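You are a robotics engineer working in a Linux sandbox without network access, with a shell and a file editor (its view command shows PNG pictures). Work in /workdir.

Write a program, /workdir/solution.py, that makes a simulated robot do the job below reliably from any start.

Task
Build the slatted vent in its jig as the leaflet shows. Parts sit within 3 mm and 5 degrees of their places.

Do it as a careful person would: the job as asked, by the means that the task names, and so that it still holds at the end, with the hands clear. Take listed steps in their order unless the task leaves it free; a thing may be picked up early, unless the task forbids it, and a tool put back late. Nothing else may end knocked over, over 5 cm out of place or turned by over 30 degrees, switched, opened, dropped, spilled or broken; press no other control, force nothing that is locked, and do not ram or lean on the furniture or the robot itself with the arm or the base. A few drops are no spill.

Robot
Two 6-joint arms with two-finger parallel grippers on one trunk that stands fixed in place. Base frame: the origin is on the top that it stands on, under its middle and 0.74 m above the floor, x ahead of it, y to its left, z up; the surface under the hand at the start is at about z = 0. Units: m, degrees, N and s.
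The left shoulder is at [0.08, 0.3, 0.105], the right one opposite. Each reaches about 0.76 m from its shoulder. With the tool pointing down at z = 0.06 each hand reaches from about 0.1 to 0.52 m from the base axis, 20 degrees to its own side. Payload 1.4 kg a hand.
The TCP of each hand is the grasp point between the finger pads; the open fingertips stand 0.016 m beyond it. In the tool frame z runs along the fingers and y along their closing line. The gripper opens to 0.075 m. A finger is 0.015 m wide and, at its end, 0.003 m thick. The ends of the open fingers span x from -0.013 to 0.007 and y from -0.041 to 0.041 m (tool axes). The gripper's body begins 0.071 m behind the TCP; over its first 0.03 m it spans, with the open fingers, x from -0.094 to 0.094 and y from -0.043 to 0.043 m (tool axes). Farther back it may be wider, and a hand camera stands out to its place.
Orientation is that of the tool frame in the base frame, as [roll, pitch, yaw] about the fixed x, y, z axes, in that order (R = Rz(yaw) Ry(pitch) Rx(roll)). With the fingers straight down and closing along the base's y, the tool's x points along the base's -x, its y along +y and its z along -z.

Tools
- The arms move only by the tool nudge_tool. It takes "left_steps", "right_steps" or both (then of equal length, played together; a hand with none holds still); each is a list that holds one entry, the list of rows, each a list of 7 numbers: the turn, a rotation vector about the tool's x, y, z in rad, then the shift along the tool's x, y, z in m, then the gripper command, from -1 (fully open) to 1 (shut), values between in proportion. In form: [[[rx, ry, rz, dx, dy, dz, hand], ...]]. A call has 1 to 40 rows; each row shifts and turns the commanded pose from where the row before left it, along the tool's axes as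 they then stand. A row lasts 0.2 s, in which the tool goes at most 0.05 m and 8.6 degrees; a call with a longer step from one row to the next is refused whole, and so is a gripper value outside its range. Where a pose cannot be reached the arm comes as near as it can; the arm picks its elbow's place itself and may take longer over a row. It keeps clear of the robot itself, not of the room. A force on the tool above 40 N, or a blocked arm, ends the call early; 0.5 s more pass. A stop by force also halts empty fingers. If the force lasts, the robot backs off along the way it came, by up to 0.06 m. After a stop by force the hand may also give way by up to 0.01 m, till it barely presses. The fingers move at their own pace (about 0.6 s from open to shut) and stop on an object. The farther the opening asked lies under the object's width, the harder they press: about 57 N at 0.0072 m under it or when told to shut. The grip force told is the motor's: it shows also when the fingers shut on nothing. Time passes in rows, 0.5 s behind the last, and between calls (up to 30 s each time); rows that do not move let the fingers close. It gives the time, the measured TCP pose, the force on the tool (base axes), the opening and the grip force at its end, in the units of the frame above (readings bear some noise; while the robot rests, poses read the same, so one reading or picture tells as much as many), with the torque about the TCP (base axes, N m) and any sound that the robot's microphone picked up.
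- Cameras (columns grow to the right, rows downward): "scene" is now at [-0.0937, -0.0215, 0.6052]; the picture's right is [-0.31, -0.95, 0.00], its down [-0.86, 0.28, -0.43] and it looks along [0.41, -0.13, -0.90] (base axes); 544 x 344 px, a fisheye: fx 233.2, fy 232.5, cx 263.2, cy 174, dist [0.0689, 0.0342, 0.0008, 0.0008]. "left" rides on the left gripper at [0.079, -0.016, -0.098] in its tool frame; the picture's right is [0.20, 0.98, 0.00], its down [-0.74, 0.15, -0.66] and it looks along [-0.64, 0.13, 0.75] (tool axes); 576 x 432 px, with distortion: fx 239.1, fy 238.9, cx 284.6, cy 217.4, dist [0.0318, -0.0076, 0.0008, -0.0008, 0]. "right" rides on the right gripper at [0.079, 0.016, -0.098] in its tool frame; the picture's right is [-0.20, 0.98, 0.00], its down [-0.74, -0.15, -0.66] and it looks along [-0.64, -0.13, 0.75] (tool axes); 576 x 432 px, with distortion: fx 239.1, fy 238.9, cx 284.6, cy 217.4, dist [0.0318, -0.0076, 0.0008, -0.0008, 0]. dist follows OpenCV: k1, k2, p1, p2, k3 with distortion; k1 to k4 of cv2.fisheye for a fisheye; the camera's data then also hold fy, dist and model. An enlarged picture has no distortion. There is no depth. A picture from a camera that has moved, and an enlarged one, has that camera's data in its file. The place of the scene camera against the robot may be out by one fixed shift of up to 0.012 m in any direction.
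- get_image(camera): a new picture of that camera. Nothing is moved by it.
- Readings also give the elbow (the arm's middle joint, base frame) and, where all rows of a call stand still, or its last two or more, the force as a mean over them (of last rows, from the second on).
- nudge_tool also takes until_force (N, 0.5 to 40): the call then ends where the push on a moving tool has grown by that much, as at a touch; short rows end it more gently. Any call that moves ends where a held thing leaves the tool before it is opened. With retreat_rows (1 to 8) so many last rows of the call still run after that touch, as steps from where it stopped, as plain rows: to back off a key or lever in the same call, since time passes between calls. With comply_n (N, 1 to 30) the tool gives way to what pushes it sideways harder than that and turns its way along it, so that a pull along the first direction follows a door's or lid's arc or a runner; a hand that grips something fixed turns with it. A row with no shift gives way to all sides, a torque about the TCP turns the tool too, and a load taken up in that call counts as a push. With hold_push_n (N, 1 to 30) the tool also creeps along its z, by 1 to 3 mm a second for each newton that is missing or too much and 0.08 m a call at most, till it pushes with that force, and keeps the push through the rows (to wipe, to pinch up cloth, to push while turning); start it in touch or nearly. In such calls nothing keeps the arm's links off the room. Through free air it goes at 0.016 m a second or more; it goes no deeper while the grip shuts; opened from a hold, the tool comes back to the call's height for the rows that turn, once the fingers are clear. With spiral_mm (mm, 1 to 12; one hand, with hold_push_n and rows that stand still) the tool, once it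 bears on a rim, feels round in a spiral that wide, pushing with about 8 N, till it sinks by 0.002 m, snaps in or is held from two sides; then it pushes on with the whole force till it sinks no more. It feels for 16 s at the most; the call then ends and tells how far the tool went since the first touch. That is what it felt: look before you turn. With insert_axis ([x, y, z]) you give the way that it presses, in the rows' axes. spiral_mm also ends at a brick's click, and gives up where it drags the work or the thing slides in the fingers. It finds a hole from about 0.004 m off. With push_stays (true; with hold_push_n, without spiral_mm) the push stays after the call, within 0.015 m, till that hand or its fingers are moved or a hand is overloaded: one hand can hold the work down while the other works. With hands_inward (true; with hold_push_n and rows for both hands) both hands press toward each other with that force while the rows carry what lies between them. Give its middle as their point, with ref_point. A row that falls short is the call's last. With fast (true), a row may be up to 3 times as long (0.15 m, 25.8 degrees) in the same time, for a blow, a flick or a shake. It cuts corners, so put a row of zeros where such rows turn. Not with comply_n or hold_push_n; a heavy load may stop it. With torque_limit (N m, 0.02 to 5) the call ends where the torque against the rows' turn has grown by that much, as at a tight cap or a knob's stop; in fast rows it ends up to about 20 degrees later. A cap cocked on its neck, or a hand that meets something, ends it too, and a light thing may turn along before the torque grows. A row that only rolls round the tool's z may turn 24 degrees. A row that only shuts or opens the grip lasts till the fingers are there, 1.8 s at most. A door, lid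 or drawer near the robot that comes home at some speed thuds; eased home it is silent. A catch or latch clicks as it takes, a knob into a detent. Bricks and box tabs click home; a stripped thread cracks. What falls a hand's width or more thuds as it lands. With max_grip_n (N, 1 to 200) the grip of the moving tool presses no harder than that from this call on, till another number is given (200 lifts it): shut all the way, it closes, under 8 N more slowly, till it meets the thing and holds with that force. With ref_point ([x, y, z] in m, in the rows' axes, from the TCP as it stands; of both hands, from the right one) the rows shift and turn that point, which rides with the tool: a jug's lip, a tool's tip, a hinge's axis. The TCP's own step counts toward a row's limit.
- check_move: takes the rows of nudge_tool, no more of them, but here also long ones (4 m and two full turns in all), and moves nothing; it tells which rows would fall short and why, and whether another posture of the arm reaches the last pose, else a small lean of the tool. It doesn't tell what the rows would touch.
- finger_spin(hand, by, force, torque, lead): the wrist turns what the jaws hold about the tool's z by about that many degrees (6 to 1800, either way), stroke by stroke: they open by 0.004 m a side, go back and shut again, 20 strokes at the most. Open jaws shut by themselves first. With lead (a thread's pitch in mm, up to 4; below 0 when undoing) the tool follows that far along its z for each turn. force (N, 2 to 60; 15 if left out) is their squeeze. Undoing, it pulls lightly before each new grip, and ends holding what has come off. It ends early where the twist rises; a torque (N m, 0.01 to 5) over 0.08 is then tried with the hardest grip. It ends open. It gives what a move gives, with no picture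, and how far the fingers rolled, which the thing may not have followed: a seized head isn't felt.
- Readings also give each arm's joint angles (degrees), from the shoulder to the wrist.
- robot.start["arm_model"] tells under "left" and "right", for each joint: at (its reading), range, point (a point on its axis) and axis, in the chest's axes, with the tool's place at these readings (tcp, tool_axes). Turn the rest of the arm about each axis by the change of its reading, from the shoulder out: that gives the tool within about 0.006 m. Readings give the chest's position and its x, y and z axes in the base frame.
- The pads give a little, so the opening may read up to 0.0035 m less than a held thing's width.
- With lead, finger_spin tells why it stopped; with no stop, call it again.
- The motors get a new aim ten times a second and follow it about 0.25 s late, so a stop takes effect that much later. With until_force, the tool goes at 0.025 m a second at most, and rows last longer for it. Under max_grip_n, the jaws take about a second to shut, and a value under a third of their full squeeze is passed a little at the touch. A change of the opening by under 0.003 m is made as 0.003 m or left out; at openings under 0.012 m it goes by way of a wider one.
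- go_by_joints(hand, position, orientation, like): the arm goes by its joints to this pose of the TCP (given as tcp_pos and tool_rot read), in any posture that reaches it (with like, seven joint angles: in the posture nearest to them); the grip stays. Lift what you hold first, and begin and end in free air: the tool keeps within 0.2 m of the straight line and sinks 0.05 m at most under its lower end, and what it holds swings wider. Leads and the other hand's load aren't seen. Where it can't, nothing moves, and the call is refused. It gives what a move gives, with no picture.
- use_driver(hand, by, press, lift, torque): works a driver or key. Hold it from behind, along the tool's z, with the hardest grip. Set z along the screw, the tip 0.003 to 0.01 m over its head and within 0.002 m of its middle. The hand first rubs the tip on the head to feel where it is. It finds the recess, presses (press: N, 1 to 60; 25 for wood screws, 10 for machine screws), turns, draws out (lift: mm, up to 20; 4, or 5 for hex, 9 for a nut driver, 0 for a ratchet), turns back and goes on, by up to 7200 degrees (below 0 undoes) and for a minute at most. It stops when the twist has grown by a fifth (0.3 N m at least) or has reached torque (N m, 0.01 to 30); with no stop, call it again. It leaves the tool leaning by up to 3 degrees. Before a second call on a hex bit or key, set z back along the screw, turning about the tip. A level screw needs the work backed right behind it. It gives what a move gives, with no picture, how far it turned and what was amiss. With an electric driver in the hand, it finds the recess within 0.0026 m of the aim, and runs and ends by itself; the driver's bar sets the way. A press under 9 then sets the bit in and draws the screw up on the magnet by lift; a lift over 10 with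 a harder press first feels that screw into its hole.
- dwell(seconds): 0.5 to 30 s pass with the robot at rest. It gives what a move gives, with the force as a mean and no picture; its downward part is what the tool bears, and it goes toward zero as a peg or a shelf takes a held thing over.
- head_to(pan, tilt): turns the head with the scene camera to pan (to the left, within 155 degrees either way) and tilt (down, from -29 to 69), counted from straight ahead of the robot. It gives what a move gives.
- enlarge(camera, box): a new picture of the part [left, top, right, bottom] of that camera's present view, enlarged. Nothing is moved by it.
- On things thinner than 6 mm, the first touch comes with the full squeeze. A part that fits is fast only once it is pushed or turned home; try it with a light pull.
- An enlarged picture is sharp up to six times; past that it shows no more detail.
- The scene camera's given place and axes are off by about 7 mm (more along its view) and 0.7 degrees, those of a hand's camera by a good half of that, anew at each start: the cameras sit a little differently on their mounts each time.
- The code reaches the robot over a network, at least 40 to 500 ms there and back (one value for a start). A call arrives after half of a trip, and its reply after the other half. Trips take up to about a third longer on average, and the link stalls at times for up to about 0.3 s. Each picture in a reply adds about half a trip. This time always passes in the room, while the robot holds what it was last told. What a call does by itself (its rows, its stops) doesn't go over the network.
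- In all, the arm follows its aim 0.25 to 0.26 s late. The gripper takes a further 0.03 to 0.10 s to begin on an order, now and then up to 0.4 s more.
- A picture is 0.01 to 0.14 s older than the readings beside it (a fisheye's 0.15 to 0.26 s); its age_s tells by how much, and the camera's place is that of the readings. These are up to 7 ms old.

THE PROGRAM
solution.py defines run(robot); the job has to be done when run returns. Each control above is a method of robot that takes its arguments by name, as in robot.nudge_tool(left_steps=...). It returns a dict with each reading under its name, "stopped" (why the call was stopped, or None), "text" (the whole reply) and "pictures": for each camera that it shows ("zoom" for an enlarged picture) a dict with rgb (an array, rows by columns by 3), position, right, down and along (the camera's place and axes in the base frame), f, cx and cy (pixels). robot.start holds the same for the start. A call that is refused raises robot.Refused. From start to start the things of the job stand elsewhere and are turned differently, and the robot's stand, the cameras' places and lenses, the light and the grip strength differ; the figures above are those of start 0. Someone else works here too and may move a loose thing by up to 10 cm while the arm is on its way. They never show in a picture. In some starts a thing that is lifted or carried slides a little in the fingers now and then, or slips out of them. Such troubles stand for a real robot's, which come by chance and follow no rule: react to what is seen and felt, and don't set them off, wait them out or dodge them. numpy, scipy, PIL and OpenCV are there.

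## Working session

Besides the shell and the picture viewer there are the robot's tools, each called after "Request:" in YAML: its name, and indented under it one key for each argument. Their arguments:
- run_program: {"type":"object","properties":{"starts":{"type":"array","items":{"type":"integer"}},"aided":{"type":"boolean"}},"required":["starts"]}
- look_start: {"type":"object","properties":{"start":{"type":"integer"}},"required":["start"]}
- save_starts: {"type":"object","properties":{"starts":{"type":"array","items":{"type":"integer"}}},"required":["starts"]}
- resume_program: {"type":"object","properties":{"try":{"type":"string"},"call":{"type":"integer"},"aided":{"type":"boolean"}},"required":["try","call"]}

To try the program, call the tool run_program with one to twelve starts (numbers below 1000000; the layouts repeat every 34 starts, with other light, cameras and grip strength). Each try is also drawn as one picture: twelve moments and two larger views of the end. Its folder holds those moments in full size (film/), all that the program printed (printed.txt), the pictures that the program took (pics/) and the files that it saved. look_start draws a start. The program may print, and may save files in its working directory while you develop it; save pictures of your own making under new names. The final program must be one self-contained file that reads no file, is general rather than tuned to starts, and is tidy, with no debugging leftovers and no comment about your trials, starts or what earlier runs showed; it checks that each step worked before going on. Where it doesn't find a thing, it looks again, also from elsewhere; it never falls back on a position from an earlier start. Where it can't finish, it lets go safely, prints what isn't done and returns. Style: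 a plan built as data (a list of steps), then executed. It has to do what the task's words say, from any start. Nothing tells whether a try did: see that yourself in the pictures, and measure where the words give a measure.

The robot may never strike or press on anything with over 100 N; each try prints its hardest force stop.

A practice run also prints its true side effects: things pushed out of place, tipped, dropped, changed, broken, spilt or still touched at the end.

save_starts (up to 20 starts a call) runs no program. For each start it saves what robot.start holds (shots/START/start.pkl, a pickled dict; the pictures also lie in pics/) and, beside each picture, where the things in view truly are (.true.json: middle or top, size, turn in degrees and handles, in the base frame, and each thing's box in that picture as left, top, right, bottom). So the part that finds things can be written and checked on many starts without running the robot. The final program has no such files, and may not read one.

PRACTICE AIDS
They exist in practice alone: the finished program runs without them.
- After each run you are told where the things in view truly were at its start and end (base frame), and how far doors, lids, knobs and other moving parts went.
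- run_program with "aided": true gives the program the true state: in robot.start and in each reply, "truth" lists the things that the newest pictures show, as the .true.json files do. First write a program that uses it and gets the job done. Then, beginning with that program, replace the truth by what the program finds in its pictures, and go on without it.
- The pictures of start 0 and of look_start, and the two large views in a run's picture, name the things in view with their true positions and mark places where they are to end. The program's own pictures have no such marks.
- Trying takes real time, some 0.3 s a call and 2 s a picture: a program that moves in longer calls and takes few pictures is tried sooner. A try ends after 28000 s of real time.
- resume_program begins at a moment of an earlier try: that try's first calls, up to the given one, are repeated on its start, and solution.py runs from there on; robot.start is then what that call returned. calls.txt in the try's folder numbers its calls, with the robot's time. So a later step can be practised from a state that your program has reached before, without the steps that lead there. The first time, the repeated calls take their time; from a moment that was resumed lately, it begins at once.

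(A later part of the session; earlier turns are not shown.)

```bash
cd /workdir && cat src/c_see.py src/d_kin.py
```

```text
# ---------------------------------------------------------------- seeing

class Frame:
    """A pose in a parent frame, with the covariance of what is known about it."""

    def __init__(self, T, parent=None, cov=None):
        self.T, self.parent = T, parent
        self.cov = spread(0, 0) if cov is None else cov

    @property
    def world(self):
        return self.T if self.parent is None else self.parent.world @ self.T

    def chain(self):
        return [self] + (self.parent.chain() if self.parent else [])


class Body(Frame):
    """A shape at a frame. One that is not exact only hides what lies behind it."""

    def __init__(self, name, shape, T, parent=None, cov=None, exact=True):
        super().__init__(T, parent, cov)
        self.name, self.shape, self.exact = name, shape, exact

    def corners(self):
        return apply(self.world, self.shape.corners)


class Part(Body):
    """A part of the kit."""

    def __init__(self, kind, T, parent=None, cov=None):
        super().__init__(kind.name, kind.shape, T, parent, cov)
        self.kind = kind

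    def attach(self, parent, cov):
        """Makes the part ride on another frame (None: on the bench), where it now is."""
        self.T = self.world if parent is None else inv(parent.world) @ self.world
        self.parent, self.cov = parent, cov


class View:
    """A picture and the frame of the camera that took it (x right, y down, z ahead)."""

    def __init__(self, picture, camera):
        self.camera = camera
        self.rgb = cv2.GaussianBlur(picture["rgb"].astype(np.float32), (0, 0), 0.7)
        self.size = np.array(self.rgb.shape[1::-1])
        self.lens = {key: value for key, value in picture.items() if key != "rgb"}

    def pixels_of(self, points):
        return project(self.lens, apply(inv(self.camera.world), points))

    def inside(self, pixels, margin=0):
        return ((pixels >= margin) & (pixels <= self.size - 1 - margin)).all(-1)


def camera_pose(picture):
    """The pose that the robot gives for a picture's camera."""
    axes = np.c_[picture["right"], picture["down"], picture["along"]]
    return pose(picture["position"], Rotation.from_matrix(axes).as_matrix())


def project(lens, points):
    """Pixels of points given in the camera's axes."""
    xy = points[..., :2] / np.maximum(points[..., 2:], 1e-3)
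    r2 = np.minimum((xy ** 2).sum(-1, keepdims=True), 1e4) + 1e-12
    if lens.get("model") == "fisheye":
        angle = np.arctan(np.sqrt(r2))
        xy = xy * angle * np.polyval(np.r_[lens["dist"][::-1], 1], angle ** 2) / np.sqrt(r2)
    elif lens.get("model") == "radial":
        k1, k2, p1, p2, k3 = lens["dist"]
        r2 = np.minimum(r2, 3.0)
        x, y = xy[..., :1], xy[..., 1:]
        xy = xy * (1 + r2 * (k1 + r2 * (k2 + r2 * k3))) + np.concatenate(
            [2 * p1 * x * y + p2 * (r2 + 2 * x * x), p1 * (r2 + 2 * y * y) + 2 * p2 * x * y], -1)
    return xy * [lens["f"], lens.get("fy", lens["f"])] + [lens["cx"], lens["cy"]] + PIXEL_SHIFT


PIXEL_SHIFT = -0.5


def sample(image, pixels):
    """The image's values at any array of pixel positions."""
    flat = pixels.reshape(-1, 2).astype(np.float32)
    padded = np.r_[flat, np.zeros((-len(flat) % 256, 2), np.float32)].reshape(-1, 256, 2)
    values = cv2.remap(image, padded, None, cv2.INTER_LINEAR, borderMode=cv2.BORDER_REPLICATE)
    return values.reshape(-1, *image.shape[2:])[:len(flat)].reshape(*pixels.shape[:-1], *image.shape[2:])


def chroma(rgb):
    """Colour without brightness: red against blue, and green against both."""
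    r, g, b = np.moveaxis(np.log(np.asarray(rgb, np.float32) + 12), -1, 0)
    return np.stack([r - b, 1.5 * (g - (r + b) / 2)], -1)


def first_hits(bodies, origin, rays):
    """For each ray the distance (in ray lengths) to the first body met, and that body's index."""
    nearest, which = np.full(len(rays), np.inf), np.full(len(rays), -1)
    for index, body in enumerate(bodies):
        back = inv(body.world)
        found = body.shape.cast(apply(back, origin), rays @ back[:3, :3].T)
        closer = found < nearest
        nearest[closer], which[closer] = found[closer], index
    return nearest, which


class Edges:
    """The edge samples of one body that one view should show, and the edges found near them."""

    def __init__(self, view, body, bodies, reach):
        self.view, self.body, self.reach = view, body, reach
        shape, T, C = body.shape, body.world, view.camera.world
        to_camera = inv(C) @ T
        eye = apply(inv(T), C[:3, 3])
        sight = unit(eye - shape.points)
        facing_a, facing_b = (sight * shape.side_a).sum(1), (sight * shape.side_b).sum(1)
        outline = (facing_a > 0) != (facing_b > 0)
        keep = np.where(shape.is_rim, facing_a > 0.3, outline | (~shape.is_smooth & (facing_a > 0.1) & (facing_b > 0.1)))
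        local = apply(to_camera, shape.points)
        pixels = project(view.lens, local)
        keep &= (local[:, 2] > 0.03) & (np.abs(local[:, :2]).max(1) < 2 * local[:, 2]) & view.inside(pixels, 4)
        along = project(view.lens, apply(to_camera, shape.points + shape.reach)) - pixels
        index = np.flatnonzero(keep & (np.linalg.norm(along, axis=1) > 0.25))
        rays = apply(T, shape.points[index]) - C[:3, 3]
        distance = np.linalg.norm(rays, axis=1)
        clear = first_hits(bodies, C[:3, 3], rays)[0] > 1 - 0.6 * MM / distance
        index, rays, distance = index[clear], rays[clear], distance[clear]

        normal = unit(along[index]) @ [[0, 1], [-1, 0]]
        aside = unit(np.cross(rays, shape.reach[index] @ T[:3, :3].T)) * (2.5 * distance / view.lens["f"])[:, None]
        towards = project(view.lens, (rays + aside) @ C[:3, :3]) - pixels[index]
        aside *= np.sign((towards * normal).sum(1))[:, None]
        behind, ahead = (first_hits(bodies, C[:3, 3], rays + s * aside)[1] for s in (-1, 1))
        exact = np.array([b.exact for b in bodies] + [True])
        colours = np.array([COLOURS[b.shape.colour][0][:2] for b in bodies] + [(0, 0)])
        dark = np.array([b.shape.colour == "robot" for b in bodies] + [False], int)
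        usable = exact[behind] & exact[ahead]
        index, behind, ahead = index[usable], behind[usable], ahead[usable]
        self.count = len(index)
        self.points, self.pixels, self.normal = shape.points[index], pixels[index], normal[usable]
        self.is_outline = behind != ahead
        if self.count:
            inward = (project(view.lens, apply(to_camera, self.points + MM * shape.side_b[index])) - self.pixels)
            darker = np.sign((inward * self.normal).sum(1)) * shape.is_rim[index] + dark[ahead] - dark[behind]
            self._search(along[index], colours[ahead] - colours[behind], darker)

    def _search(self, along, contrast, darker):
        """Finds the likely edges across each sample: their offsets and their weights."""
        length = np.linalg.norm(along, axis=1, keepdims=True)
        taps = np.linspace(-1, 1, 5)[:, None, None] * (along * np.minimum(1, 7 / length))
        offsets = np.arange(-self.reach - 3, self.reach + 4)
        across = self.pixels[:, None] + offsets[:, None] * self.normal[:, None]
        profile = sample(self.view.rgb, across + taps[:, :, None]).mean(0)
        slope = np.linalg.norm(profile[:, 2:] - profile[:, :-2], axis=2)
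        before, here, after = slope[:, 1:-3], slope[:, 2:-2], slope[:, 3:-1]
        strength = here / (profile[:, 3:-3].mean(2) + 40)
        weight = strength ** 2 / (strength ** 2 + 0.12 ** 2)
        weight *= (here >= before) & (here > after) & self.view.inside(across[:, 3:-3], 1)

        tint = chroma(profile)
        change = (tint[:, 6:] + tint[:, 5:-1] - tint[:, 1:-5] - tint[:, :-6]) / 2
        size = np.linalg.norm(contrast, axis=1)[:, None]
        agrees = np.einsum("nkc,nc->nk", change, contrast) / (size ** 2 + 1e-9)
        by_colour = np.where(size > 0.33, np.clip(agrees / 0.5, 0.03, 1),
                             0.7 / (1 + (np.linalg.norm(change, axis=2) / 0.35) ** 4))
        by_shade = (profile[:, 5:-1] - profile[:, 1:-5]).sum(2) * darker[:, None] < 0
        weight *= np.where(darker[:, None] != 0, by_shade, by_colour)

        exact = offsets[3:-3] + 0.5 * (before - after) / np.minimum(before - 2 * here + after, -1e-6)
        best = np.argsort(-weight, axis=1)[:, :2 + self.reach // 4]
        self.weights = np.take_along_axis(weight, best, 1)
        self.offsets = np.clip(np.take_along_axis(exact, best, 1), -self.reach - 1, self.reach + 1)

    def linearise(self, frames):
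        """How far each sample has moved across its edge, and how that changes with the frames."""
        C = self.view.camera.world
        points = apply(self.body.world, self.points)
        local = apply(inv(C), points)
        probes = project(self.view.lens, local + np.r_[np.zeros((1, 3)), np.eye(3) * 1e-5][:, None])
        moved = ((probes - self.pixels) * self.normal).sum(2)
        gradient = (moved[1:] - moved[0]).T / 1e-5 @ C[:3, :3].T
        jacobian = np.zeros((self.count, 6 * len(frames)))
        for k, frame in enumerate(frames):
            sign = (frame in self.body.chain()) - (frame in self.view.camera.chain())
            if sign:
                F = frame.world
                jacobian[:, 6 * k:6 * k + 3] = sign * gradient @ F[:3, :3]
                jacobian[:, 6 * k + 3:6 * k + 6] = sign * np.cross(points - F[:3, 3], gradient) @ F[:3, :3]
        return moved[0], jacobian

    def support(self, width=1.5):
        """For each sample, how well an edge in the picture bears it out (0 to 1)."""
        moved = self.linearise([])[0]
        return (self.weights * np.exp(-0.5 * ((self.offsets - moved[:, None]) / width) ** 2)).max(1)


class Fit:
    """Moves the given frames till the edges of the watched bodies lie on edges in the views."""

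    PIXEL_NOISE = 1.5
    CLUTTER = 0.08

    def __init__(self, views, watched, bodies, frames):
        self.views, self.watched, self.bodies, self.frames = views, watched, bodies, frames
        self.prior = [frame.T.copy() for frame in frames]
        self.prior_cov = np.zeros((6 * len(frames),) * 2)
        for k, frame in enumerate(frames):
            self.prior_cov[6 * k:6 * k + 6, 6 * k:6 * k + 6] = frame.cov
        self.cov = self.prior_cov
        self.edges = []

    def run(self, reaches=(12, 5), search=False):
        for stage, reach in enumerate(reaches):
            found = [Edges(view, body, self.bodies, reach) for view in self.views for body in self.watched]
            self.edges = [e for e in found if e.count]
            if not self.edges or not self.frames:
                break
            widths = np.geomspace(max(reach / 2.5, 1.2), 1.0, 7)
            if search and stage == 0:
                self._search(reach)
                widths = np.geomspace(3.0, 1.2, 4)
            for width in widths:
                self._improve(width)
        return self

    def _stack(self):
        moved, jacobian = zip(*[e.linearise(self.frames) for e in self.edges])
        return (np.concatenate(moved), np.vstack(jacobian),
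                np.vstack([e.offsets for e in self.edges]), np.vstack([e.weights for e in self.edges]))

    def _move(self, step):
        for k, frame in enumerate(self.frames):
            frame.T = frame.T @ step_pose(step[6 * k:6 * k + 6])

    def _improve(self, width):
        moved, jacobian, offsets, weights = self._stack()
        gaps = offsets - moved[:, None]
        odds = weights * np.exp(-0.5 * (gaps / width) ** 2)
        share = odds / (odds.sum(1, keepdims=True) + self.CLUTTER) / max(width, self.PIXEL_NOISE) ** 2
        prior = np.linalg.inv(self.prior_cov)
        back = np.concatenate([step_between(f.T, T) for f, T in zip(self.frames, self.prior)])
        self.cov = np.linalg.inv(prior + jacobian.T @ (jacobian * share.sum(1)[:, None]))
        self._move(self.cov @ (prior @ back + jacobian.T @ (share * gaps).sum(1)))

    def _search(self, reach, tries=600):
        """A wide random search, so that the fit does not settle on a neighbouring edge."""
        _, jacobian, offsets, weights = self._stack()
        some = np.linspace(0, len(offsets) - 1, min(len(offsets), 500)).astype(int)
        root = np.linalg.cholesky(self.prior_cov)
        effect, offsets, weights = jacobian[some] @ root, offsets[some], weights[some]
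        grid = np.arange(-reach - 6, reach + 7)
        random = np.random.default_rng(0)
        steps = random.normal(size=(4 * tries, len(root)))
        steps[0] = 0
        scales, axes = np.linalg.eigh(effect.T @ effect / len(some))
        for width in np.geomspace(max(reach / 5, 2.5), 1.5, 6):
            table = (weights[:, :, None] * np.exp(-0.5 * ((offsets[:, :, None] - grid) / width) ** 2)).max(1)
            cells = np.clip(np.rint(steps @ effect.T).astype(int) - grid[0], 0, len(grid) - 1)
            score = table[np.arange(len(some)), cells].sum(1) - 0.5 * (steps ** 2).sum(1)
            best = steps[np.argsort(-score)[:tries // 20]]
            scatter = np.minimum(0.5, 0.5 * width / np.sqrt(np.maximum(scales, 1e-9)))
            steps = np.repeat(best, 20, axis=0) + random.normal(size=(tries, len(root))) * scatter @ axes.T
            steps[::20] = best
        self._move(root @ best[0])

    def support(self, body=None, view=None):
        """The mean support of a body's (or all) edges, and the number of samples behind it."""
        values = [e.support() for e in self.edges if body in (None, e.body) and view in (None, e.view)]
        values = np.concatenate(values) if values else np.zeros(0)
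        return (float(values.mean()) if len(values) else 0.0), len(values)

    def evidence(self, body=None):
        """The support that the edges have beyond what stray edges would give them."""
        support, count = self.support(body)
        return (support - 0.3) * count

    def cov_of(self, frame):
        k = 6 * self.frames.index(frame)
        return self.cov[k:k + 6, k:k + 6]

    def keep(self):
        """Stores the narrowed covariances in the frames."""
        for frame in self.frames:
            frame.cov = self.cov_of(frame).copy()
        return self

    def undo(self):
        for frame, T in zip(self.frames, self.prior):
            frame.T = T.copy()


# ---------------------------------------------------------------- the arm's geometry

ARM_BASE = {"left": np.array([0.06, 0.3, 0.105]), "right": np.array([0.06, -0.3, 0.105])}
LINKS = np.array([[0, 0, 0], [0.02, 0, 0], [0, 0, 0.264], [-0.06, 0, 0.245], [0, 0, 0.074], [0, 0, 0]])
ELBOW_KINK = np.arctan2(LINKS[3, 0], LINKS[3, 2])
JOINT_AXES = np.eye(3)[[2, 1, 1, 1, 0, 2]]
WRIST_TO_TCP = np.array([0.044, 0, 0.1663])
JOINT_LOW = np.array([-148, -88, 2, -88, -88, -118]) * DEG
JOINT_HIGH = np.array([148, 118, 175, 88, 88, 118]) * DEG


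def link_poses(hand, joints):
    """The frames of the six links and of the tool."""
    T, frames = pose(ARM_BASE[hand]), []
    for link, axis, angle in zip(LINKS, JOINT_AXES, joints):
        T = T @ pose(link, turn(axis * angle))
        frames.append(T)
    return frames + [T @ pose(WRIST_TO_TCP)]


def tool_pose(hand, joints):
    return link_poses(hand, joints)[-1]


def jacobian_of(hand, joints):
    """The tool's step, in its own axes, for a turn of each joint."""
    *links, tool = link_poses(hand, joints)
    axes = np.array([link[:3, :3] @ axis for link, axis in zip(links, JOINT_AXES)])
    levers = tool[:3, 3] - np.array([link[:3, 3] for link in links])
    return np.c_[np.cross(axes, levers) @ tool[:3, :3], axes @ tool[:3, :3]].T


def room_of(joints):
    """How far the joints are from their nearest limit (rad); a nearly straight elbow counts as one."""
    bend = joints[2] + ELBOW_KINK
    return min((joints - JOINT_LOW).min(), (JOINT_HIGH - joints).min(), (bend - 20 * DEG) / 3)


def solve_joints(hand, T):
    """The elbow-up joint angles for a tool pose; out of reach, the elbow is straight."""
    wrist = T[:3, 3] - T[:3, :3] @ WRIST_TO_TCP - ARM_BASE[hand]
    swing = np.arctan2(wrist[1], wrist[0])
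    R = turn((0, 0, -swing)) @ T[:3, :3]
    pitch = np.arctan2(R[0, 2], R[2, 2]) % (2 * np.pi)
    side = -np.arcsin(np.clip(R[1, 2], -1, 1))
    roll = np.arctan2(R[1, 0], R[1, 1])
    out = np.hypot(*wrist[:2]) - LINKS[1, 0] - LINKS[4, 2] * np.sin(pitch)
    up = wrist[2] - LINKS[4, 2] * np.cos(pitch)
    upper, fore = LINKS[2, 2], np.linalg.norm(LINKS[3])
    cosine = (out ** 2 + up ** 2 - upper ** 2 - fore ** 2) / (2 * upper * fore)
    bend = np.arccos(np.clip(cosine, -1, 1))
    shoulder = np.arctan2(out, up) - np.arctan2(fore * np.sin(bend), upper + fore * np.cos(bend))
    elbow = bend - ELBOW_KINK
    return np.array([swing, shoulder, elbow, pitch - shoulder - elbow, side, roll])


def pointing_down(position, heading, lean=0.0, side=0.0):
    """A tool pose: the camera looks along the heading, and the fingers lean ahead and aside (degrees)."""
    return pose(position) @ rot("z", heading) @ rot("x", side) @ rot("y", 180 - lean)
```

```bash
cd /workdir && cat src/e_arm.py src/f_find.py
```

```text
# ---------------------------------------------------------------- one arm

class Setback(Exception):
    """A move or a check did not go as planned."""


class Arm:
    """An arm, with what has been learnt of its sag and of the errors of its readings.

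    The readings are off by two angles a joint (a lasting one and one that changes with posture) and by
    a shift of the base. A Kalman filter takes these from the hand camera's fits.
    """

    ERROR_SPREAD = np.r_[np.full(6, 2.0 * DEG), np.full(6, 0.3 * DEG), np.array([10, 10, 2]) * MM]
    BACKLASH = np.array([0.12, 0.08, 0.08, 0.08, 0.1, 0.06]) * DEG
    FRICTION = np.array([0.35, 1.2, 0.7, 0.6, 0.6, 0.6]) * DEG
    PARKED = np.array([115, 12, 92, 62, 0, 0]) * DEG
    ALL = np.ones(6, bool)
    FINE = np.array([True, False, False, True, True, True])
    SHOULDER = np.array([False, True, False, False, False, False])

    def __init__(self, robot, hand):
        self.robot, self.hand = robot, hand
        self.parked = self.PARKED * ([1, 1, 1, 1, 1, 1] if hand == "left" else [-1, 1, 1, 1, 1, 1])
        self.errors, self.error_cov = np.zeros(15), np.diag(self.ERROR_SPREAD ** 2)
        self.sag = np.zeros(6)
        read = self._pose_in(robot.start)
        self.mount = None
        self.joints = solve_joints(hand, read)
        self.command, self.in_step = self.joints.copy(), False
        self.asked_opening = FULL_OPENING
        self.tool = Frame(read)
        self.camera = Frame(pose(), self.tool, spread((3, 3, 5), 0.5))
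        self.fingers = [Body("finger", shape, pose(), self.tool, exact=False) for shape in FINGERS[hand]]
        self.links = [Body("link", shape, pose(), exact=False) for shape in LINK_SHAPES]
        self.bodies = self.fingers + self.links + [Body("hand", shape, pose(), self.tool, exact=False)
                                                   for shape in (PALM, HAND_CAMERA)]
        self.held, self.has_bearings = None, False
        skins = [shape.points[::2] for shape in (*FINGERS[hand], PALM, HAND_CAMERA)]
        self.skin = np.vstack(skins)
        self.skin_spread = np.repeat([[0, -0.5, 0], [0, 0.5, 0], [0, 0, 0], [0, 0, 0]], list(map(len, skins)), axis=0)
        self.skin_margin = 2 * MM + 0.035 * np.linalg.norm(self.skin - FINGERTIP, axis=1)
        self._take(robot.start)

    # -- where the arm truly is

    def _pose_in(self, reply):
        angles = reply[self.hand + "_tool_rot"]
        return pose(reply[self.hand + "_tcp_pos"], Rotation.from_euler("xyz", angles, degrees=True).as_matrix())

    def _take(self, reply):
        self.opening = reply[self.hand + "_width"]
        for finger, side in zip(self.fingers, (-1, 1)):
            finger.T = pose((0, side * self.opening / 2, 0))
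        self._track(self._pose_in(reply))

    def _track(self, read):
        joints = solve_joints(self.hand, read)
        kept = np.ones(15)
        kept[6:12] = np.exp(-np.linalg.norm(joints - self.joints) / (90 * DEG))
        self.errors *= kept
        self.error_cov = self.error_cov * np.outer(kept, kept) + np.diag((1 - kept ** 2) * self.ERROR_SPREAD ** 2)
        self.joints = joints
        self._place_bodies()

    def _place_bodies(self):
        self.tool.T = self.pose_at(self.joints)
        for body, T in zip(self.links, link_poses(self.hand, self.joints + self.offsets)):
            body.T = T
        turns = jacobian_of(self.hand, self.joints + self.offsets)
        self._effect = np.c_[turns, turns, np.r_[self.tool.T[:3, :3].T, np.zeros((3, 3))]]
        self.tool.cov = (self._effect @ self.error_cov @ self._effect.T + (turns * self.BACKLASH ** 2) @ turns.T
                         + spread(0.3, 0.05))
        self._expected = self.tool.T.copy(), self.tool.cov.copy()

    @property
    def offsets(self):
        return self.errors[:6] + self.errors[6:12]

    def pose_at(self, joints):
        """The tool's true pose when the joints read as given."""
        return shifted(tool_pose(self.hand, joints + self.offsets), self.errors[12:])

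    def joints_for(self, T):
        """What the joints read when the tool is truly at T."""
        return solve_joints(self.hand, shifted(T, -self.errors[12:])) - self.offsets

    def learn(self):
        """Takes over the pose and covariance that a fit has left in the tool's frame."""
        T, cov = self._expected
        gain = self.error_cov @ self._effect.T @ np.linalg.inv(cov)
        self.errors += gain @ step_between(T, self.tool.T)
        self.error_cov -= gain @ (cov - self.tool.cov) @ gain.T
        self.errors[6:12] += self.joints_for(self.tool.T) - self.joints
        self._place_bodies()

    def view(self):
        picture = self.robot.get_image(camera=self.hand)["pictures"][self.hand]
        if self.mount is None:
            self.mount = inv(tool_pose(self.hand, self.joints)) @ camera_pose(picture)
            self.camera.T = self.mount.copy()
        self._track(camera_pose(picture) @ inv(self.mount))
        return View(picture, self.camera)

    def calibrate_camera(self):
        """Finds how the camera sits on the hand from the look of the fingers at three openings."""
        for finger in self.fingers:
            finger.exact = True
        for opening in (FULL_OPENING, 0.04, 0.016):
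            self.set_opening(opening)
            Fit([self.view()], self.fingers, self.bodies, [self.camera]).run((16, 6), search=True).keep()
        for finger in self.fingers:
            finger.exact = False

    def clearance(self, joints, opening, obstacles):
        """How far hand and arm keep from the obstacles at these readings, beyond their safety margins."""
        *links, tool = [shifted(T, self.errors[12:]) for T in link_poses(self.hand, joints + self.offsets)]
        hand = obstacles.distances(apply(tool, self.skin + self.skin_spread * opening)) - self.skin_margin
        arm = obstacles.distances(np.vstack([apply(links[k], LINK_SHAPES[k].points) for k in (2, 3)])) - 8 * MM
        return min(hand.min(), arm.min())

    # -- moving

    def send(self, commands):
        """Commands the given joint angles, one set to a row."""
        grip = float(np.clip(1 - 2 * self.asked_opening / FULL_OPENING, -1, 1))
        rows, last = [], self.command
        for joints in np.clip(commands, JOINT_LOW, JOINT_HIGH):
            A, B = tool_pose(self.hand, last), tool_pose(self.hand, joints)
            count = int((np.array(apart(A, B)) / (0.048, 8.4 * DEG)).max()) + 1
            poses = [blend(A, B, k / count) for k in range(count + 1)]
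            rows += [[*np.roll(step_between(P, Q), 3).tolist(), grip] for P, Q in zip(poses, poses[1:])]
            last = joints
        for first in range(0, len(rows), 40):
            reply = self.robot.nudge_tool(**{self.hand + "_steps": [rows[first:first + 40]]})
            self._take(reply)
            if reply["stopped"]:
                self.command, self.in_step = self.joints - self.sag, False
                raise Setback(f"the {self.hand} arm was stopped ({reply['stopped']})")
        self.command = last

    def _ramp(self, path, pace):
        """Commands that lead through the given readings, ahead by each joint's friction; pace is m a row."""
        path = np.array([self.joints] + list(path))
        lengths = [max(np.linalg.norm(self.pose_at(a)[:3, 3] - self.pose_at(b)[:3, 3]), 0.2 * np.abs(a - b).max())
                   for a, b in zip(path, path[1:])]
        marks = np.r_[0, np.cumsum(lengths)]
        share = np.linspace(0, 1, int(1.2 * marks[-1] / pace) + 2)
        along = marks[-1] * (share - 0.25 * np.sin(2 * np.pi * share) / (2 * np.pi))
        aims = np.array([np.interp(along, marks, column) for column in path.T]).T
        way, commands = np.zeros(6), []
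        for before, aim in zip(aims, aims[1:]):
            way = np.clip(way + (aim - before) / (0.3 * DEG), -1, 1)
            commands.append(aim - self.sag + way * self.FRICTION)
        return commands

    def follow(self, path, pace):
        """Keeps close to a path, as is needed among or against other things."""
        commands = self._ramp(path, pace)
        self.send(commands + commands[-1:] * 2 + [path[-1] - self.sag])

    def go(self, path, pace=0.025):
        """Goes along a path through free air, and settles on its end."""
        self.settle(path[-1], self.ALL, self._ramp(path[:-1] + [path[-1] - DEG], pace))

    def settle(self, joints, free, lead_in=None):
        """Brings the free joints onto the given readings, always from below, for so they stop most evenly."""
        commands = [np.where(free, joints - self.sag + way * self.FRICTION + back * DEG, self.command)
                    for way, back in ((-1, -1), (-1, -1), (1, -0.5), (1, 0), (1, 0), (0, 0))]
        self.send(lead_in + commands[1:] if lead_in else commands)
        trust = np.where(self.FINE, 0.3, 0.6) if lead_in else 0.7 * free
        self.sag += trust * np.clip(self.joints - joints, -DEG, DEG)

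    def line(self, T, start=None):
        """The joint readings along a straight way of the tool to T."""
        start = self.tool.T if start is None else start
        count = int(np.ceil(apart(start, T)[0] / 0.012)) + 1
        return [self.joints_for(blend(start, T, (k + 1) / count)) for k in range(count)]

    def relax(self):
        """Commands the joints to stay where they are, so that the hand no longer presses."""
        self.send([self.joints - self.sag] * 2)

    def landing(self, T, points, free):
        """The readings that bring the tool's given points nearest over their places at T, with the free joints alone."""
        wanted = apply(T, points)

        def misses(change):
            there = self.pose_at(self.joints + change * free)
            gaps = apply(there, points) - wanted
            level = gaps[:, 2].mean()
            return np.r_[(gaps * (1, 1, 0.12)).ravel() / np.sqrt(len(points)), level,
                         0.01 * step_between(there, T)[3:], 1e-3 * change] / MM

        joints = self.joints + least_squares(misses, np.zeros(6), method="lm", x_scale=DEG, xtol=1e-4).x * free
        return joints, np.linalg.norm((apply(self.pose_at(joints), points) - wanted)[:, :2], axis=1).max()

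    def lower(self, shoulder, pace=0.003):
        """Lowers the tool with the shoulder joint alone, towards the given reading."""
        start = self.joints[1] - self.sag[1] + self.FRICTION[1]
        count = int(abs(shoulder - self.joints[1]) * self.lever(self.joints) / pace) + 2
        angles = np.linspace(start, start + shoulder - self.joints[1], count)
        self.send([np.where(self.SHOULDER, angle, self.command) for angle in np.r_[angles, angles[-1], angles[-1]]])

    def lever(self, joints):
        """How far the tool sinks for each radian of the shoulder joint."""
        return -self.pose_at(joints)[2, :3] @ jacobian_of(self.hand, joints + self.offsets)[:3, 1]

    def raised(self, joints, height):
        """The readings after the shoulder alone has raised the tool by about that height."""
        return joints - self.SHOULDER * height / self.lever(joints)

    def wiggle(self, joints, size):
        """Swings the wrist about the given readings, by up to that many degrees beyond its friction."""
        phase = np.linspace(0, 1, 25)[:, None]
        swing = np.sqrt(np.sin(np.pi * phase).clip(0)) * np.sin(2 * np.pi * phase * [0, 0, 0, 4, 5, 3])
        middle = np.where(self.FINE, joints - self.sag, self.command)
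        self.send(middle + swing * (self.FRICTION + size * DEG))

    def set_opening(self, opening):
        self.asked_opening = min(opening, FULL_OPENING)
        self.send([self.command] * 3)

    def fall_in_step(self):
        """Shakes the friction out of the joints, so that they read as they are commanded."""
        swing = np.array([0.8, 1.8, 1.3, 1.2, 1.2, 1.1]) * DEG
        self.send([self.command + swing * (-1) ** k * (1.3 - k / 22) for k in range(24)] + [self.command] * 3)
        self.command, self.sag, self.in_step = self.joints.copy(), np.zeros(6), True


# ---------------------------------------------------------------- finding things on the bench

CELL = 2 * MM
BENCH_X, BENCH_Y = np.arange(0.04, 0.68, CELL), np.arange(-0.76, 0.76, CELL)


def on_a_top(T, mm, degrees, loose=0.01):
    """Covariance of a thing at T that may slide and turn on a level top, and rise or tip by `loose`."""
    axes = np.kron(np.eye(2), T[:3, :3].T)
    return axes @ spread((mm, mm, loose), (loose, loose, degrees)) @ axes.T


def postures(kind, lying):
    """The different ways in which a part rests with the same footprint, upright or lying."""
    tip = pose() if not lying else rot("y" if kind is DOWEL else "x", 90)
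    found = []
    for flip in BOX_TURNS:
        if not any(apart(tip @ flip, other @ twin)[1] < DEG for other in found for twin in kind.twins):
            found.append(tip @ flip)
    return found


def look_alikes(part):
    """Every reading of a part that has the same outline: turned over or, for a jamb, its mirror image."""
    kinds = [kind for kind in KIT if np.allclose(kind.shape.high, part.shape.high)]
    return [Part(kind, part.T @ flip, part.parent, part.cov) for kind in kinds for flip in postures(kind, False)]


def best_reading(views, part, bodies):
    """Of a part's look-alikes, the one that the views bear out best, with its fit."""
    fits = [Fit(views, [other], bodies + [other], [other]).run((4,)) for other in look_alikes(part)]
    fit = max(fits, key=Fit.evidence)
    return fit.watched[0], fit


class Survey:
    """Enlarged pictures that cover the bench, and the search for things by their colour and edges."""

    def __init__(self, views):
        self.views = views
        self.area = np.ones((len(BENCH_X), len(BENCH_Y)))
        features = [np.dstack([chroma(view.rgb), np.log(view.rgb.mean(2) + 12)]) for view in views]
        seen = np.concatenate([self._from_above(view, image, 0)[0][::8, ::8].reshape(-1, 3)
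                               for view, image in zip(views, features)])
        blue = seen[:, 0] < np.percentile(seen[:, 0], 5) + 0.2
        bench = np.median(seen[blue & seen.any(1)], axis=0)
        self.odds = []
        for image in features:
            odds = {colour: np.exp(-0.5 * (((image - bench - mean) / sd) ** 2).sum(2)).astype(np.float32)
                    for colour, (mean, sd) in COLOURS.items()}
            total = sum(odds.values()) + 1e-4
            self.odds.append({colour: value / total for colour, value in odds.items()})

    @staticmethod
    def _from_above(view, image, height):
        """An image laid out over the bench's cells at a height, and which cells it covers."""
        ends = np.float32([[0, 0], [0, 100], [100, 0], [100, 100]]) + np.float32([len(BENCH_Y) / 2 - 50, 100])
        points = np.c_[BENCH_X[0] + CELL * ends[:, 1], BENCH_Y[0] + CELL * ends[:, 0], np.full(4, height)]
        warp = cv2.getPerspectiveTransform(np.float32(view.pixels_of(points)), ends)
        return [cv2.warpPerspective(np.float32(layer), warp, (len(BENCH_Y), len(BENCH_X)))
                for layer in (image, np.ones(image.shape[:2]))]

    def keep_to_bench(self, jig):
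        """Leaves the shelves and what lies beside the bench out of the search."""
        x, y = BENCH_X[:, None] - jig.T[0, 3], BENCH_Y - jig.T[1, 3]
        self.area = (x < BENCH_AREA[0]) & (y > BENCH_AREA[1]) & (y < BENCH_AREA[2])

    def _plan(self, masks, height):
        layers, covers = zip(*[self._from_above(view, mask, height) for view, mask in zip(self.views, masks)])
        return np.float32(sum(layers) / np.maximum(sum(covers), 1) * self.area)

    def _masks(self, colours, known):
        """Where each view shows the colours; what known things cover counts neither for nor against."""
        masks = [sum(odds[colour] for colour in colours) for odds in self.odds]
        for view, mask in zip(self.views, masks):
            for body in known:
                if apply(inv(view.camera.world), body.corners())[:, 2].min() > 0.02:
                    outline = cv2.convexHull(np.int32(np.rint(view.pixels_of(body.corners()))))
                    cover = cv2.fillConvexPoly(np.zeros(mask.shape, np.uint8), outline, 1) > 0
                    mask[cover] = np.minimum(mask[cover], 0.35) if body.shape.colour in colours else np.maximum(mask[cover], 0.35)
        return masks

    def footprints(self, colours, size, floor, known, count):
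        """The likeliest places (x, y, yaw) of a block of these colours and this size, standing on a floor."""
        masks = self._masks(colours, known)
        plan = np.min([self._plan(masks, floor + share * size[2]) for share in (0.1, 0.5, 0.95)], axis=0)
        rows, columns = np.nonzero(cv2.blur(plan, (3, 3)) > 0.55)
        if not len(rows):
            return []
        filled = np.c_[columns, rows, np.ones(len(rows))]
        inner = np.maximum(np.rint(size[:2] / CELL).astype(int) - 1, 1) // 2 * 2 + 1
        outer = inner + 8
        peaks = []
        for yaw in np.arange(0, 180, np.clip(0.6 / size[:2].max(), 2.5, 8)):
            spin = cv2.getRotationMatrix2D((0, 0), -yaw, 1)
            spin[:, 2] = 12 - (filled @ spin.T).min(0)
            turned = cv2.warpAffine(plan, spin, tuple(int(end) + 12 for end in (filled @ spin.T).max(0)))
            within, around = (cv2.boxFilter(turned, -1, tuple(k[::-1].tolist()), normalize=False) for k in (inner, outer))
            score = within / inner.prod() - 0.6 * (around - within) / (outer.prod() - inner.prod())
            rows, columns = np.nonzero((score > 0.3) & (score == cv2.dilate(score, np.ones((7, 7), np.uint8))))
            cells = np.c_[columns, rows, np.ones(len(rows))] @ cv2.invertAffineTransform(spin).T
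            peaks += [(score[r, c], BENCH_X[0] + CELL * v, BENCH_Y[0] + CELL * u, yaw)
                      for r, c, (u, v) in zip(rows, columns, cells)]
        places = []
        for _, x, y, yaw in sorted(peaks, reverse=True):
            if len(places) < count and all(np.hypot(x - p, y - q) + abs((yaw - r + 90) % 180 - 90) * DEG * size[:2].max() / 2
                                           > 0.02 for p, q, r in places):
                places.append((x, y, yaw))
        return places

    def find_fixture(self, name, shape, known, holder=None, camera=None):
        """A fixture and the parts that a holder offers, or None. With camera, that frame is fitted too."""
        colours = [shape.colour] + ([holder.kind.shape.colour] if holder else [])
        fits = []
        for x, y, yaw in self.footprints(colours, shape.high - shape.low, 0, known, 5):
            T = pose((x, y, 0)) @ rot("z", (yaw + 90) % 180 - 90)
            fixture = Body(name, shape, T, cov=on_a_top(T, 8, 2))
            things = [fixture] + [Part(holder.kind, place, fixture) for place in (holder.places if holder else [])]
            fits.append(Fit(self.views, things, known + things, [fixture]).run((24, 8, 4), search=True))
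        fit = max(fits, key=Fit.evidence, default=None)
        if fit and camera:
            fit = Fit(self.views, fit.watched, fit.bodies, fit.frames + [camera]).run((10, 4))
        if fit is None or fit.support()[0] < 0.36:
            return None
        fit.watched[0].cov = on_a_top(fit.watched[0].T, 1, 0.4)
        return fit.watched

    def find_part(self, kind, known, lying=False, floor=0.0, loose=0.01):
        """The best borne-out part of a kind that rests on a floor and is not among the known things, or None."""
        posture = postures(kind, lying)[0]
        size = np.ptp(apply(posture, kind.shape.corners), axis=0)
        found = []
        for x, y, yaw in self.footprints([kind.shape.colour], size, floor, known, 6):
            T = pose((x, y, floor + size[2] / 2)) @ rot("z", yaw) @ posture
            part = Part(kind, T, cov=on_a_top(T, 4, 3, loose))
            Fit(self.views, [part], known + [part], [part]).run((14, 5), search=True)
            part, fit = best_reading(self.views, part, known)
            if part.kind is kind and fit.support()[0] > 0.45 and self.fills(part, known):
                found.append((fit.support()[0], part))
        return max(found, key=lambda entry: entry[0], default=(0, None))[1]

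    def fills(self, part, known):
        """Whether the part's colour shows where the part should, and no known thing takes its place."""
        inner = apply(part.world, 0.7 * part.shape.points[::4])
        if Obstacles(known).distances(inner).min() < -1.5 * MM:
            return False
        values = []
        for view, odds in zip(self.views, self.odds):
            eye, pixels = view.camera.world[:3, 3], view.pixels_of(inner)
            shown = view.inside(pixels) & (first_hits(known, eye, inner - eye)[0] > 1)
            values += list(sample(odds[part.shape.colour] + odds["holder"] * (part.shape.colour == "pine"), pixels)[shown])
        return len(values) > 10 and np.mean(values) > 0.6

    def find_leaflet(self, jig):
        """The leaflet that leans behind the jig, by the line of its foot; or None."""
        paper = cv2.blur(self._plan(self._masks(["paper"], []), 0), (3, 5)) > 0.7
        paper &= (BENCH_X > jig.T[0, 3] + 0.12)[:, None] & (np.abs(BENCH_Y - jig.T[1, 3]) < 0.3)
        columns = np.flatnonzero(paper.any(0))
        if len(columns) < 50:
            return None
        xs, ys = BENCH_X[paper[:, columns].argmax(0)] - 4 * MM, BENCH_Y[columns] - np.median(BENCH_Y[columns])
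        lines = [(np.percentile(xs - slope * ys, 15), slope) for slope in np.linspace(-0.3, 0.3, 41)]
        x, slope = max(lines, key=lambda line: (np.abs(xs - line[0] - line[1] * ys) < 3 * MM).sum())
        T = pose((x, np.median(BENCH_Y[columns]), 0)) @ rot("z", -np.arctan(slope) / DEG) @ rot("y", LEAFLET_LEAN)
        return Body("leaflet", LEAFLET, T, exact=False)


class Obstacles:
    """The boxes round some bodies, for clearance checks."""

    def __init__(self, bodies):
        middles = [body.world @ pose((body.shape.low + body.shape.high) / 2) for body in bodies]
        self.back = np.array([inv(T) for T in middles]).reshape(-1, 4, 4)
        self.halves = np.array([(body.shape.high - body.shape.low) / 2 for body in bodies]).reshape(-1, 1, 3)

    def distances(self, points, floor=True):
        """Each point's distance from the nearest box or from the bench (0.03 at most); negative inside."""
        middle = (points.min(0) + points.max(0)) / 2
        radius = np.linalg.norm(points - middle, axis=1).max()
        beyond = np.abs(self.back[:, :3, :3] @ middle + self.back[:, :3, 3]) - self.halves[:, 0]
        near = np.linalg.norm(np.maximum(beyond, 0), axis=1) < radius + 0.03
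        back = self.back[near]
        beyond = np.abs(points @ back[:, :3, :3].transpose(0, 2, 1) + back[:, None, :3, 3]) - self.halves[near]
        distance = np.sqrt((np.maximum(beyond, 0) ** 2).sum(2)) + np.minimum(beyond.max(2), 0)
        return np.minimum(distance.min(0, initial=0.03), points[:, 2] if floor else 0.03)
```

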